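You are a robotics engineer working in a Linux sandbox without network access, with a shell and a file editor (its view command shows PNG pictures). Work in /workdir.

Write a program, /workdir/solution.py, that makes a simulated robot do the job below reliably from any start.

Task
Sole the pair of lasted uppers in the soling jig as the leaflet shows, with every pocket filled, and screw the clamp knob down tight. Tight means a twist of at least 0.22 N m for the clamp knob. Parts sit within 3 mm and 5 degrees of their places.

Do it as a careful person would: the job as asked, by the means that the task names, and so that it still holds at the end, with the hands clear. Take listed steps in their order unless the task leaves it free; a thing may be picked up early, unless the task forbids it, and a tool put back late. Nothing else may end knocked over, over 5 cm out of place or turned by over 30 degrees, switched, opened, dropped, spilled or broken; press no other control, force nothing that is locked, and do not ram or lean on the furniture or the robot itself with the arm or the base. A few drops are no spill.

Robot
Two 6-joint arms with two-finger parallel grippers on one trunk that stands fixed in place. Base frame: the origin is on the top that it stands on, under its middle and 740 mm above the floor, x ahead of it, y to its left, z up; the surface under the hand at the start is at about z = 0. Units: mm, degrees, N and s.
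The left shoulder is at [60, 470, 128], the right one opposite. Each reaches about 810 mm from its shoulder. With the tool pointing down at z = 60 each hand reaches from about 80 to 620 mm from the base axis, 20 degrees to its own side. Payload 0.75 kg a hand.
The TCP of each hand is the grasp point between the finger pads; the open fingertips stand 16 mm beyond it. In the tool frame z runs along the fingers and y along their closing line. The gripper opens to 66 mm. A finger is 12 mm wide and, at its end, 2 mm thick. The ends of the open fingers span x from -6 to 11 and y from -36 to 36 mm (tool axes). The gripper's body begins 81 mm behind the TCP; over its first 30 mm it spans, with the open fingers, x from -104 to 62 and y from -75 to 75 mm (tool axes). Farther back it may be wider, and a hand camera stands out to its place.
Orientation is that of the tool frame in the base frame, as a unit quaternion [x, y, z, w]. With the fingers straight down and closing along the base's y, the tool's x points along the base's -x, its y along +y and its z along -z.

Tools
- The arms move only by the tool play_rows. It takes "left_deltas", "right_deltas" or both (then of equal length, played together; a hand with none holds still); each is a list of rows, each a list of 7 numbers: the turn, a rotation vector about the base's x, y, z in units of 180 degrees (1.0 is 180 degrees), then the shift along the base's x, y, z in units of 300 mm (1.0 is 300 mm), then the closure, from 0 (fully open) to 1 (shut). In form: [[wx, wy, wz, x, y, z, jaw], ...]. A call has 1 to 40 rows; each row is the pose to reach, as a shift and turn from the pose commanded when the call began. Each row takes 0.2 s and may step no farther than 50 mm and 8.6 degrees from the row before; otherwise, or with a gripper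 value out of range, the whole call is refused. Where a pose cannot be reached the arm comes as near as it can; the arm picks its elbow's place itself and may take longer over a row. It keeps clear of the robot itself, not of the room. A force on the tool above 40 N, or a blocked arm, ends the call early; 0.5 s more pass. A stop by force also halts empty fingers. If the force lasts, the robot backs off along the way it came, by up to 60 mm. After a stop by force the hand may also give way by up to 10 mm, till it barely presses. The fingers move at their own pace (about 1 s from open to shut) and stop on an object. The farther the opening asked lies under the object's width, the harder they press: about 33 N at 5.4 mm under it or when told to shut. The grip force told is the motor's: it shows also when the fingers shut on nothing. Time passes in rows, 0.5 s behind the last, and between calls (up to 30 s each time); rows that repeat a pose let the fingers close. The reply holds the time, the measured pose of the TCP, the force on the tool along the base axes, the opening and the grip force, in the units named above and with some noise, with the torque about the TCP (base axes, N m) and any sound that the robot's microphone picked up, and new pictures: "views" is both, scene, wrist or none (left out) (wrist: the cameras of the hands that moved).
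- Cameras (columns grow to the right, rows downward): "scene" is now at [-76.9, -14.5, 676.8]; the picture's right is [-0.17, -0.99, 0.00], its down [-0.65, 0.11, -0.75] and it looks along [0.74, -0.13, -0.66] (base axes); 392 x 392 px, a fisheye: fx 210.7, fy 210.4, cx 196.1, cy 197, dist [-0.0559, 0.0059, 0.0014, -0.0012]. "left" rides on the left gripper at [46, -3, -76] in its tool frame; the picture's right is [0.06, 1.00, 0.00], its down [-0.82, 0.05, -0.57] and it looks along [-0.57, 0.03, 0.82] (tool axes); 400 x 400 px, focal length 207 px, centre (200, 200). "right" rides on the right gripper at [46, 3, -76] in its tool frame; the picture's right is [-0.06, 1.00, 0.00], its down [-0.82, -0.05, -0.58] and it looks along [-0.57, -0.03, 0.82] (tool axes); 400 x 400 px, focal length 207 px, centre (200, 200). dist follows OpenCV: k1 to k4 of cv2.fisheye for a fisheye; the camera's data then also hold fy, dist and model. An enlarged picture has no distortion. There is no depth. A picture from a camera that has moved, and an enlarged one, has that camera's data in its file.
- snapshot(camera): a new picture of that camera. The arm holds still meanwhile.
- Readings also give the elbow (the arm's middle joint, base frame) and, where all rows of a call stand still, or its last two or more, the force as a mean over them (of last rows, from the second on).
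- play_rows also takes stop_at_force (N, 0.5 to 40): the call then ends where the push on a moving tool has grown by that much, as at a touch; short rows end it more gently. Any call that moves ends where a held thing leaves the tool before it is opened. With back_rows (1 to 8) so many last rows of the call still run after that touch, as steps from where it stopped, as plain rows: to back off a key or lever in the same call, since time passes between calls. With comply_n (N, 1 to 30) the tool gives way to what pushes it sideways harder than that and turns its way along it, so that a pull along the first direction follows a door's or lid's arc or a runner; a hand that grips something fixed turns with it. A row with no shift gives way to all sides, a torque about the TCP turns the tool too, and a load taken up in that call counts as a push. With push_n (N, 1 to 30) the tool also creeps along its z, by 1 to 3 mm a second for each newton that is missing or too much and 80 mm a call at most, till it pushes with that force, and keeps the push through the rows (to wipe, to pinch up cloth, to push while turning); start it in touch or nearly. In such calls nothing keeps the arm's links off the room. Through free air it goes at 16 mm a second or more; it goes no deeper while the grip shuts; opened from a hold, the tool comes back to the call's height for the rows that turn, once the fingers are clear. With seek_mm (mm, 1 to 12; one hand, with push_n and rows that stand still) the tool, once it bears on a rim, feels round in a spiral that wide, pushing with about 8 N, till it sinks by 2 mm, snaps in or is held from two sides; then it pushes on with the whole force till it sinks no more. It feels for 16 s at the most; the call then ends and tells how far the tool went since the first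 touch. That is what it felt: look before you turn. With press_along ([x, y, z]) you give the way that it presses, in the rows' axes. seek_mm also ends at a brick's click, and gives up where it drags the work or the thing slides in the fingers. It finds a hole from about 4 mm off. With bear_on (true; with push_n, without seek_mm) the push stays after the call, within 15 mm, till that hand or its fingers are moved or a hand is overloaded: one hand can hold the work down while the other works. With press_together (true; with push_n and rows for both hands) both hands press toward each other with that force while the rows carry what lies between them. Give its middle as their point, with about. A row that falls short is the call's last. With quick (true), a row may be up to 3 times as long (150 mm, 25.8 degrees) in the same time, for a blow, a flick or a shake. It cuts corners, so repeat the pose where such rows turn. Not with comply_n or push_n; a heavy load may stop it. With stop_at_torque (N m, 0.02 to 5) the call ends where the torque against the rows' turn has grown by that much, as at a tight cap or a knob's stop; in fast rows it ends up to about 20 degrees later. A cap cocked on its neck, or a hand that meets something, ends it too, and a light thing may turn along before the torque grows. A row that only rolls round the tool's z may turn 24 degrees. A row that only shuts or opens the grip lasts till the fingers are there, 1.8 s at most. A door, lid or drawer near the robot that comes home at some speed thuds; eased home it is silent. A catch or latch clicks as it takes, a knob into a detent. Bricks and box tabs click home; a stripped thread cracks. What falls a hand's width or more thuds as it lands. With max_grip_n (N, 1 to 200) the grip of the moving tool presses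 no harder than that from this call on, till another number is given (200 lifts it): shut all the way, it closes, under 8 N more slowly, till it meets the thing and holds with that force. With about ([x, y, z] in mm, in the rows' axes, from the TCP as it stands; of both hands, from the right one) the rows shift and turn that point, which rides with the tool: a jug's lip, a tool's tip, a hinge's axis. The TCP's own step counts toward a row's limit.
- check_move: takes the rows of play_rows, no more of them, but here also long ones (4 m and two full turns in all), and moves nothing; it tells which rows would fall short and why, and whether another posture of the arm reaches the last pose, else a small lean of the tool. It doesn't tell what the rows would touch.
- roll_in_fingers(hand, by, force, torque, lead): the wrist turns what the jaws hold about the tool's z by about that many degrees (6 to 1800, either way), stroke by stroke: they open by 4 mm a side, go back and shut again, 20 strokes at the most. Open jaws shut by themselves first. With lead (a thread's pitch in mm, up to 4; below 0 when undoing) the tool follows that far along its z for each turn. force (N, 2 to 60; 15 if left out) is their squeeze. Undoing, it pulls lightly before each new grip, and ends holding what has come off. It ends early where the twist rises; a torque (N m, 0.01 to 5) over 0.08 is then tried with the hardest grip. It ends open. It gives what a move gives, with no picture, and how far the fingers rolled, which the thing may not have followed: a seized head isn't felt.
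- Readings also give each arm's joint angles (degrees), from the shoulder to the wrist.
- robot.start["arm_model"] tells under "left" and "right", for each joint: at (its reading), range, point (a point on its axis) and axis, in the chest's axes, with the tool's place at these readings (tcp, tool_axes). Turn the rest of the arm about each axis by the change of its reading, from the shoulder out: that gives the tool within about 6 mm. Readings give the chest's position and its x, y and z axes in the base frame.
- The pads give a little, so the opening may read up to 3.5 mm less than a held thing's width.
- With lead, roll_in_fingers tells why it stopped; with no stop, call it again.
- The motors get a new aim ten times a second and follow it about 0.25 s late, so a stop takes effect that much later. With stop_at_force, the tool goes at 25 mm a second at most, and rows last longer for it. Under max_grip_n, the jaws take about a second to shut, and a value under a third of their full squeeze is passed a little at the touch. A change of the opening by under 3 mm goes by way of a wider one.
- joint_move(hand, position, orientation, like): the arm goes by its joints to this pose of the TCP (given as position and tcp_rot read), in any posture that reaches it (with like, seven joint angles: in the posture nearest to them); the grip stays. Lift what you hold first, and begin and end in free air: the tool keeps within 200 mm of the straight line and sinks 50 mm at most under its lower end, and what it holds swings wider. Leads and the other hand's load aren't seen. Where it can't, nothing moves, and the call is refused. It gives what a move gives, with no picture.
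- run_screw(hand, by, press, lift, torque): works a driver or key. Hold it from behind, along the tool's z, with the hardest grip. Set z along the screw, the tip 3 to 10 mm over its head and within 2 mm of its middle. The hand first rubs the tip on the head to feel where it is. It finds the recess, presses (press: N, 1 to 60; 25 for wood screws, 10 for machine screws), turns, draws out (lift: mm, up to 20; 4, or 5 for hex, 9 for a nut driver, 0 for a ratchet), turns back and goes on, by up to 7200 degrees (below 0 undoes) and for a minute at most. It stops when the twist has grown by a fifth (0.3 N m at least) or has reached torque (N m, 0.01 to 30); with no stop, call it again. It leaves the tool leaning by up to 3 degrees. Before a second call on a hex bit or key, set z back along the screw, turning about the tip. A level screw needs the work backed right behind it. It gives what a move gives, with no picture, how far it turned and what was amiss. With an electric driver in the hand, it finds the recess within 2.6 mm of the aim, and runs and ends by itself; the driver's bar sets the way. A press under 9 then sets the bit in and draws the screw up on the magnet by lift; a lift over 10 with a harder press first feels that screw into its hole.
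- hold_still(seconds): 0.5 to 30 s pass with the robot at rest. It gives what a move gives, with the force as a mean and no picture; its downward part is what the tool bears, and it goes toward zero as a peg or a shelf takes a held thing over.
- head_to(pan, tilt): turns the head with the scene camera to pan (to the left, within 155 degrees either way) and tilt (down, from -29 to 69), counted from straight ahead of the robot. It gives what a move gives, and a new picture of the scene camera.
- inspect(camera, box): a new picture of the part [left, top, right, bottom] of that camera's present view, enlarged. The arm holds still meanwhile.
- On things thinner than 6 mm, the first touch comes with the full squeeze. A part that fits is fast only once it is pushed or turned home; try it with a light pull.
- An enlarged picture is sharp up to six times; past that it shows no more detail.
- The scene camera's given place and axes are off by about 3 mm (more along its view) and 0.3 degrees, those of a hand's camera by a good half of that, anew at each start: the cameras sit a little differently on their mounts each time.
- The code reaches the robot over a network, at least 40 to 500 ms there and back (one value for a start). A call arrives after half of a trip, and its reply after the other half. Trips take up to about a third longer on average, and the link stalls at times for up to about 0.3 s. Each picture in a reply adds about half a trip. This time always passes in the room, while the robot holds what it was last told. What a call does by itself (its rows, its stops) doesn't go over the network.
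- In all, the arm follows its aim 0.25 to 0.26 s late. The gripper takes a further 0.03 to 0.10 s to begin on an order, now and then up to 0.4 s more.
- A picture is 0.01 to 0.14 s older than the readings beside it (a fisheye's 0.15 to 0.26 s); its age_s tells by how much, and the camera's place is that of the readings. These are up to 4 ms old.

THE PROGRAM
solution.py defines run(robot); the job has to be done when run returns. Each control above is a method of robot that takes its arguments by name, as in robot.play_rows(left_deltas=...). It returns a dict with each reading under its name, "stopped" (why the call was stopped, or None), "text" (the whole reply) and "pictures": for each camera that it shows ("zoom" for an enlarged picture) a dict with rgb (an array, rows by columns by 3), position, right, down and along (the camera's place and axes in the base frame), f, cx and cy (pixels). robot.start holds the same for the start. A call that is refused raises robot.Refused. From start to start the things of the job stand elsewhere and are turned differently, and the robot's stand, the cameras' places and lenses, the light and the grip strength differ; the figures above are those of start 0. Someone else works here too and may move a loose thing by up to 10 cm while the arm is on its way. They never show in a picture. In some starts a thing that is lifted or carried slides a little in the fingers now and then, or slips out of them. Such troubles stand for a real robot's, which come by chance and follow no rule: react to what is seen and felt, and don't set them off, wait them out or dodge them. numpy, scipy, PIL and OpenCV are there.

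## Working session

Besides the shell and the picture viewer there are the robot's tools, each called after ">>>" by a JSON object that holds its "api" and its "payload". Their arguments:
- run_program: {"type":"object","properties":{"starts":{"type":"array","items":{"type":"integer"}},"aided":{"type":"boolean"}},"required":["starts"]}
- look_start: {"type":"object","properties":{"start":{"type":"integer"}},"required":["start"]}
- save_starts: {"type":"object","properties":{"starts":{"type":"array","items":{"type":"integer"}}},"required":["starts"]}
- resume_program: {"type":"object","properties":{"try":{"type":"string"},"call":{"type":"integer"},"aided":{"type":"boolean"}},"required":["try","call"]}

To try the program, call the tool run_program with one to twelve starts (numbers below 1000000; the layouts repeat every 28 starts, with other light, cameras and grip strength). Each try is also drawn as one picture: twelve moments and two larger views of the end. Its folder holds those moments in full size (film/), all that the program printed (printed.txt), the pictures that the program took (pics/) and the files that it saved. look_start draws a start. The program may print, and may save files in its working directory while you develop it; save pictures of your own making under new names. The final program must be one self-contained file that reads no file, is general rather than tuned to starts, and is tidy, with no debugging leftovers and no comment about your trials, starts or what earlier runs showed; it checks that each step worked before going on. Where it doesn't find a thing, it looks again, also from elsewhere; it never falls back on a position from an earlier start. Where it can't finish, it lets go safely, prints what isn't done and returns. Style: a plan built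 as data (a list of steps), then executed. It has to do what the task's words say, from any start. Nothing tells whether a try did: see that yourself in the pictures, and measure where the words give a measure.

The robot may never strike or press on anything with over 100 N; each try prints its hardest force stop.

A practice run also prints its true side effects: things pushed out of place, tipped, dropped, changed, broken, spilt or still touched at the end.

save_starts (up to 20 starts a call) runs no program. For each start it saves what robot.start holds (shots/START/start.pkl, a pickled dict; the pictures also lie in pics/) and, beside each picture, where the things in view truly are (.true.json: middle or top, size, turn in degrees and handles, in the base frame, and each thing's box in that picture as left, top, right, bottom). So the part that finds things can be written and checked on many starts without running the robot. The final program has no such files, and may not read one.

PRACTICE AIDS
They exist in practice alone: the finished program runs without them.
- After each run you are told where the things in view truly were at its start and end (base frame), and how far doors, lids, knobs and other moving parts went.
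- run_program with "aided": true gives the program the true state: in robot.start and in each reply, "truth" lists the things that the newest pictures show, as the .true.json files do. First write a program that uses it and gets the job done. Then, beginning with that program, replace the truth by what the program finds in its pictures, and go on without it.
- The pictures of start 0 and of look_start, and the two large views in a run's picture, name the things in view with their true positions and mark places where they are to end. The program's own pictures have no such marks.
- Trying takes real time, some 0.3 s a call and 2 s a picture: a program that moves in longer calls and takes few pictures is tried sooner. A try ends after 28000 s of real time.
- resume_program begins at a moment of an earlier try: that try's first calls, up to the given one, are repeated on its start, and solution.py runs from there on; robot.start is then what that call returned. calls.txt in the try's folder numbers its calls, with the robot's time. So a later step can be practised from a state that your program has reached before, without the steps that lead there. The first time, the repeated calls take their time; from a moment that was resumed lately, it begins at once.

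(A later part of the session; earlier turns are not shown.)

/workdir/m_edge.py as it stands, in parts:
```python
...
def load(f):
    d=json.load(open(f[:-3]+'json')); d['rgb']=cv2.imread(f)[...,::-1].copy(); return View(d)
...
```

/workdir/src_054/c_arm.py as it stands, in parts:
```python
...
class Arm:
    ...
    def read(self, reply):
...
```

View /workdir/runs/057_start79/film.png

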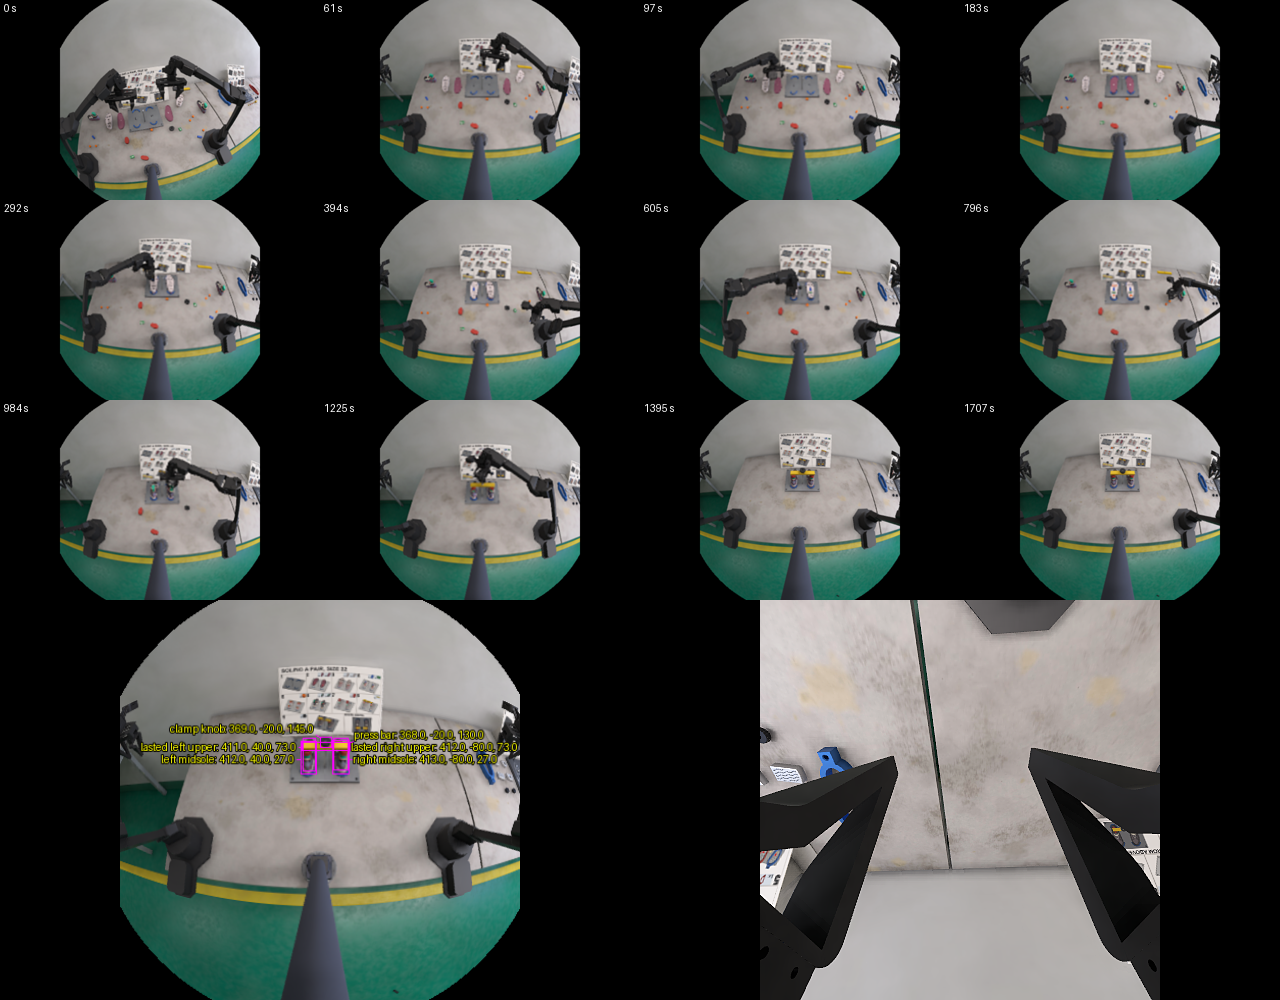

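View /workdir/runs/057_start81/film.png

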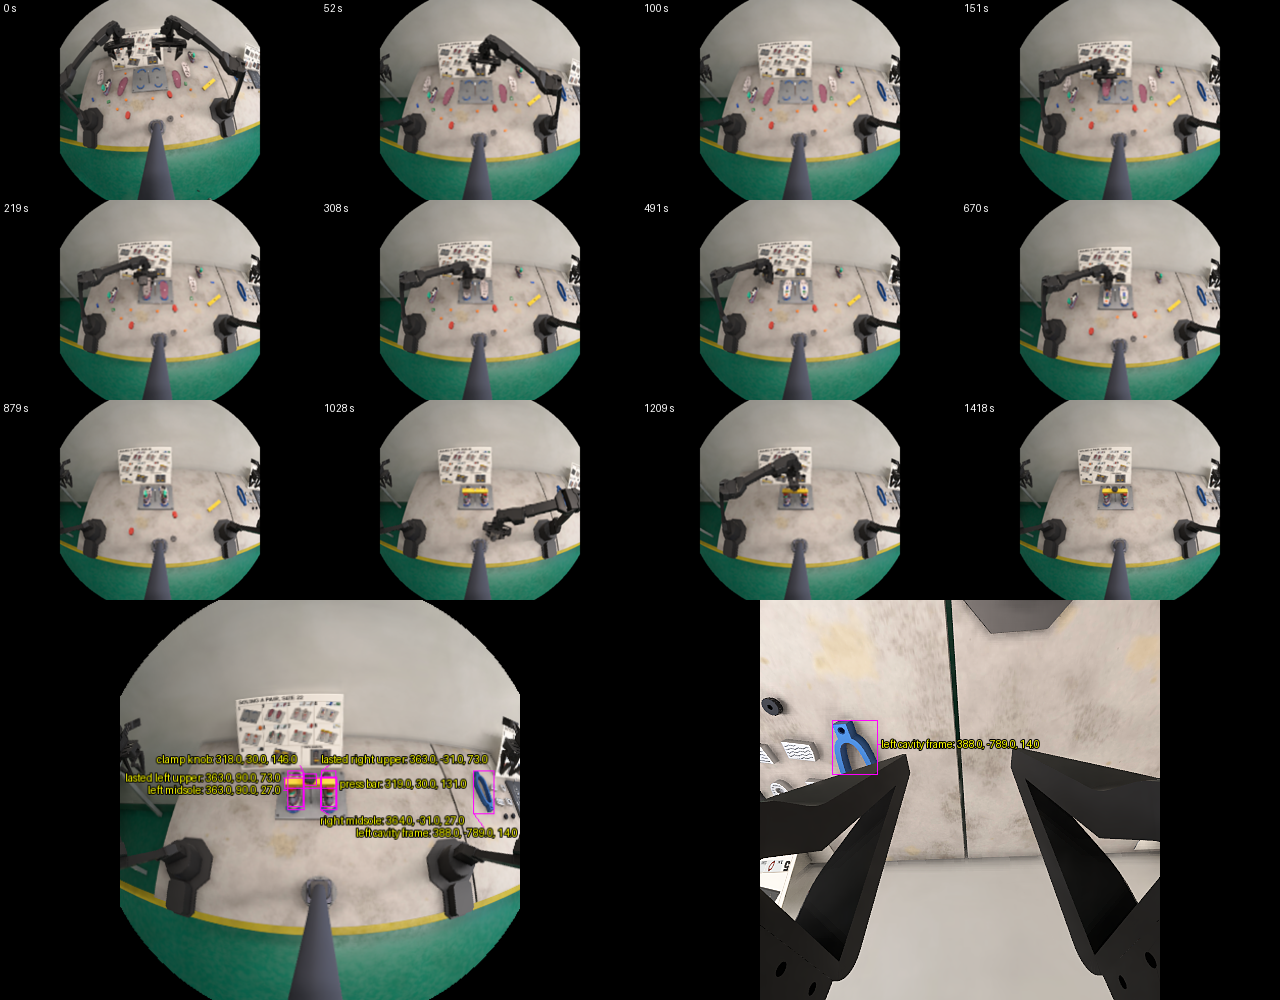

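```bash
cd /workdir && ls runs/057_start76 runs/057_start76/film; ls runs/057_start76/pics | wc -l; ls runs/057_start76/pics | sed -n '200,212p'; f=$(ls runs/057_start76/pics/*left*.json | sed -n 20p); cat $f; grep -n "^PLAN" -A32 solution.py
```

```text
runs/057_start76:
calls.txt
film
film.png
pics
printed.txt
solution.py

runs/057_start76/film:
00_0s.png
01_57s.png
02_95s.png
03_147s.png
04_210s.png
05_303s.png
06_424s.png
07_596s.png
08_824s.png
09_969s.png
10_1136s.png
11_1330s.png
328
323_right.png
333_right.json
333_right.png
335_right.json
335_right.png
341_right.json
341_right.png
343_right.json
343_right.png
347_right.json
347_right.png
354_right.json
354_right.png
{"position": [209.8, 113.5, 110.7], "right": [-0.0213, 0.9998, 0.0012], "down": [0.8148, 0.0166, 0.5796], "along": [0.5794, 0.0132, -0.815], "f": 207.0, "cx": 200.0, "cy": 200.0, "age_s": 0.052}3:PLAN lists the steps in the leaflet's order, and Job carries them out. The head's camera finds the parts. Each grip and
4-each placing is then guided by the hand's camera: outlines of the parts are laid on its pictures, which corrects both
5-where the things are and where the arm is. Every step is checked; after a mishap the table is surveyed anew.
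6-"""
7-import re
8-from collections import namedtuple
9-from contextlib import suppress
10-from functools import cache
11-from itertools import cycle, islice, product
12-
13-import cv2
14-import numpy as np
15-from scipy.optimize import linprog
16-from scipy.spatial import ConvexHull
17-from scipy.spatial.transform import Rotation
18-
19-
20-# ---------------------------------------------------------------- geometry (mm; poses are 4 x 4)
21-
22-def pose(p=(0, 0, 0), R=None):
23-    T = np.eye(4)
24-    T[:3, 3] = p
25-    if R is not None:
26-        T[:3, :3] = R
27-    return T
28-
29-
30-def turn(axis, degrees):
31-    c, s = np.cos(np.radians(degrees)), np.sin(np.radians(degrees))
32-    i, j = {'x': (1, 2), 'y': (2, 0), 'z': (0, 1)}[axis]
33-    T = np.eye(4)
34-    T[i, i], T[i, j], T[j, i], T[j, j] = c, -s, s, c
35-    return T
--
1443:PLAN = soling_plan()
1444-SEATED = [0.4, 0.4, 0.2, 0.1, 0.1, 0.3]  # how closely a part keeps to its seat
1445-PROBES = (0, 0, -1.5, 1.5, 0), (0, -1.5, 1.5, -2.5, 2.5)  # offsets along the camera's line of sight, where it judges worst
1446-STROKE, PITCH, TIGHT = 300.0, 1.25, 0.42  # the twist that counts as tight leaves room for the wrist's friction
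1447-VANTAGES = ((0, 10, -40), (80, 15, -100), (-60, 22, -60), (-140, 22, -50), (30, 25, -30), (-100, 12, -60), (120, 22, -70),
1448-            (-30, 28, -90), (0, 5, 0), (90, 5, 0), (-90, 5, 0), (180, 5, 0))  # the left hand's yaw, lean and the lean's bearing
1449-
1450-
1451-def sinks(step):
1452-    """Whether the part goes wholly into a pocket, where the fingertips cannot follow it."""
1453-    return step.entry == step.kind.height
1454-
1455-
1456-def ideal(name):
1457-    """Where the part of a step belongs, in the jig's frame."""
1458-    step = next((step for step in PLAN if step.name == name), None)
1459-    return ideal(step.base) @ step.seat if step else np.eye(4)
1460-
1461-
1462-def proud(part, seat):
1463-    """How far the highest point of a part's lower edge stands above its seat."""
1464-    return carry(inv(seat) @ part.pose(), at_height(part.kind.blocks[0][0], 0))[:, 2].max()
1465-
1466-
1467-def likeness(part, before, after):
1468-    """How alike the near top edge of a held part shows in two pictures; it moves far if the part swings in the fingers."""
1469-    way = unit(inv(part.local())[:2, 0])
1470-    edge = [*(way * ((part.kind.blocks[0][0] @ way).max() - 0.5)), part.kind.height - 0.3]
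1471-    centre = before.pixels(carry(inv(part.parent.mount()) @ part.local(), [edge]))[0] + [0, 2]
1472-
1473-    def slopes(view, half):
1474-        grid = np.stack(np.meshgrid(np.arange(-10, 11), np.arange(-half, half + 1)), 2)
1475-        return np.diff(np.log(view.colours(centre + grid) + 10), axis=0)
```

```bash
cd /workdir && cat > /tmp/pockets.py <<'E'
import glob, json, cv2, numpy as np
C={76:[(363,-9),(363,-130)],77:[(411,40),(413,-80)],78:[(412,40),(412,-80)],79:[(412,40),(413,-80)],80:[(413,41),(413,-80)],81:[(363,90),(364,-31)]}
tiles=[]
for s,cs in C.items():
    for (cx,cy),side in zip(cs,'LR'):
        best=[]
        for j in sorted(glob.glob(f'runs/057_start{s}/pics/*.json')):
            if 'scene' in j: continue
            d=json.load(open(j))
            im=cv2.imread(j[:-4]+'png')
            X,Y=np.meshgrid(np.arange(-75,75)+cx,np.arange(-30,30)+cy)
            P=np.stack([X,Y,np.full(X.shape,32)],2)-np.array(d['position'])
            z=P@np.array(d['along'])
            if z.min()<15: continue
            u=(P@np.array(d['right']))/z*d['f']+d['cx']; v=(P@np.array(d['down']))/z*d['f']+d['cy']
            r=cv2.remap(im,u.astype('f4'),v.astype('f4'),cv2.INTER_LINEAR)
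            h=cv2.cvtColor(r,cv2.COLOR_BGR2HSV).astype(int)
            o=((h[...,0]>7)&(h[...,0]<20)&(h[...,1]>120)&(h[...,2]>90)).astype('u1')
            n,_,st,_=cv2.connectedComponentsWithStats(o)
            pads=int(((st[1:,4]>30)&(st[1:,4]<500)).sum())
            b=((h[...,0]>95)&(h[...,0]<120)&(h[...,1]>110))[20:40,55:105].sum()
            g=((h[...,0]>45)&(h[...,0]<85)&(h[...,1]>80))[15:45,25:70].sum()
            white=((h[...,1]<50)&(h[...,2]>140)).sum()
            best.append((min(pads,3)+(b>60)+(g>40)+white/1e5,j,im,(u,v)))
        sc,j,im,(u,v)=max(best,key=lambda t:t[0])
        x0,x1,y0,y1=[int(np.clip(a,0,im.shape[0])) for a in (u.min()-10,u.max()+10,v.min()-10,v.max()+10)]
        c=im[y0:y1,x0:x1]; k=330/max(c.shape[:2]); c=cv2.resize(c,None,fx=k,fy=k)
        t=np.zeros((340,340,3),'u1'); t[:c.shape[0],:c.shape[1]]=c
        cv2.putText(t,f'{s}{side} {j.split("/")[-1][:-5]}',(4,332),0,0.55,(0,255,255),2); tiles.append(t)
cv2.imwrite('/tmp/pockets057.png',np.vstack([np.hstack(tiles[i:i+4]) for i in (0,4,8)]))
E
timeout 120 python /tmp/pockets.py
```

```text
(no output)
```

View /tmp/pockets057.png

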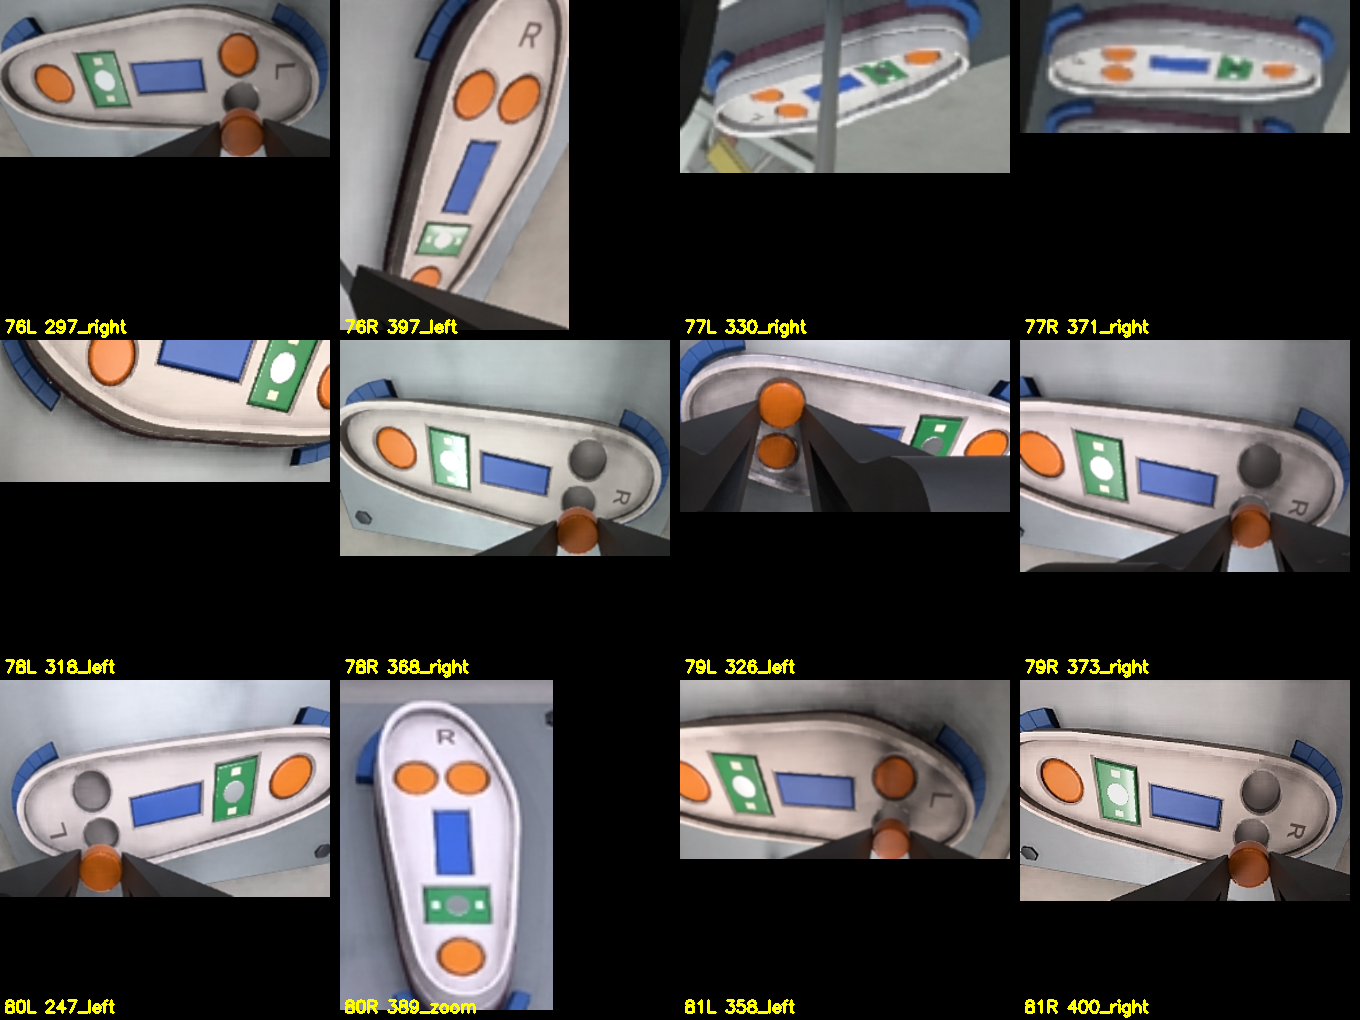

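```bash
cd /workdir && sed -i "s/if 'scene' in j: continue/if 'zoom' not in j: continue/; s/+white\/1e5,j/+d['f']\/1e5+int(j.split('\/')[-1][:3])\/1e4,j/" /tmp/pockets.py && timeout 120 python /tmp/pockets.py && python - <<'E'
import cv2, numpy as np
cv2.imwrite('/tmp/ends057.png', np.vstack([np.hstack([cv2.imread(f'runs/057_start{s}/film.png')[600:1000,120:520] for s in r]) for r in ((76,77),(78,80))]))
E
cmp solution.py runs/057_start76/solution.py && echo same; grep -n -i -E "#.*(start [0-9]|trial|run [0-9]|earlier|debug|todo)" solution.py
```

```text
same
```

View /tmp/pockets057.png

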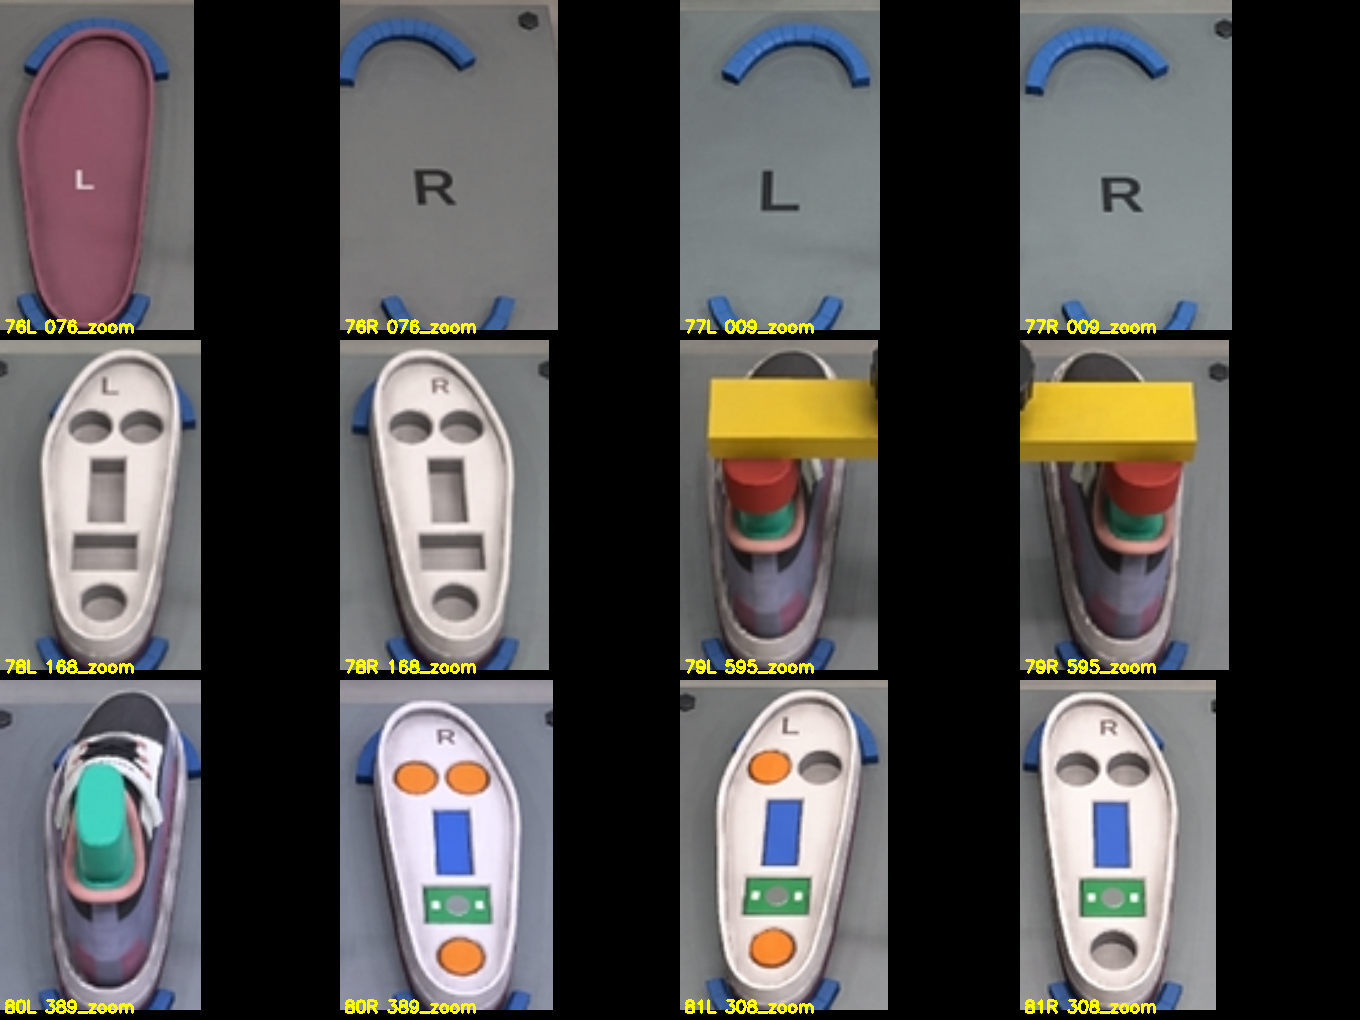

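View /tmp/ends057.png

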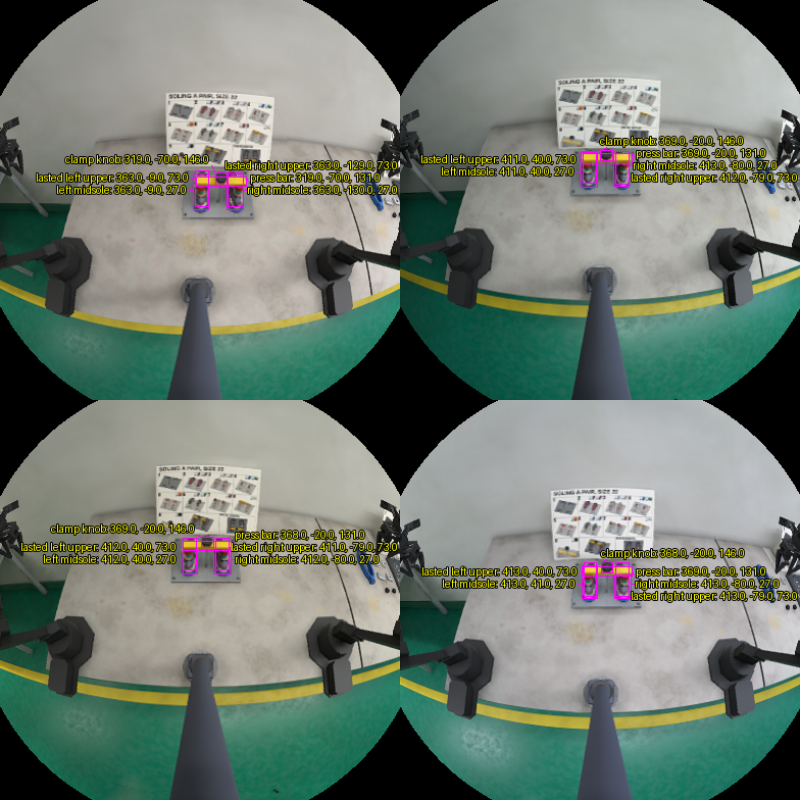

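```bash
cd /workdir && python - <<'E'
s=open('/tmp/pockets.py').read()
s=s.replace("if 'zoom' not in j: continue","if 'scene' in j or 'zoom' in j: continue")
s=s.replace("+d['f']/1e5+int","+int")
s=s.replace("pads=int(((st[1:,4]>30)&(st[1:,4]<500)).sum())","pads=int(((st[1:,4]>40)&(st[1:,4]<330)&(st[1:,0]>90)).sum())")
s=s.replace("min(pads,3)+(b>60)+(g>40)","min(pads,2)+(b>60)+(white>1200)").replace("(h[...,2]>90)","(h[...,2]>150)")
exec(s)
E
```

```text
(no output)
```

View /tmp/pockets057.png

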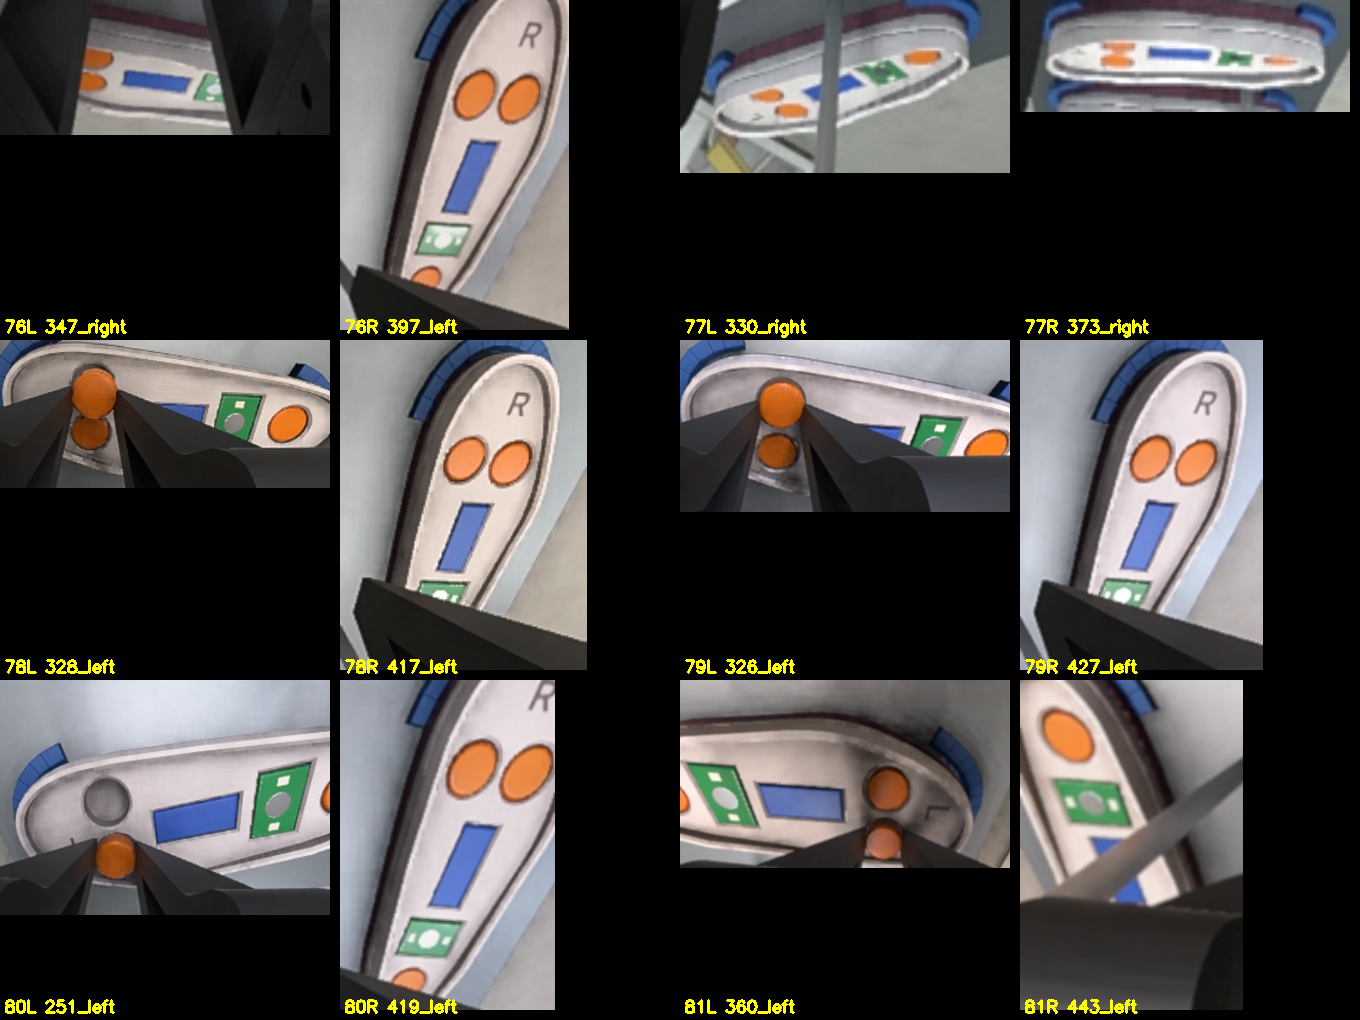

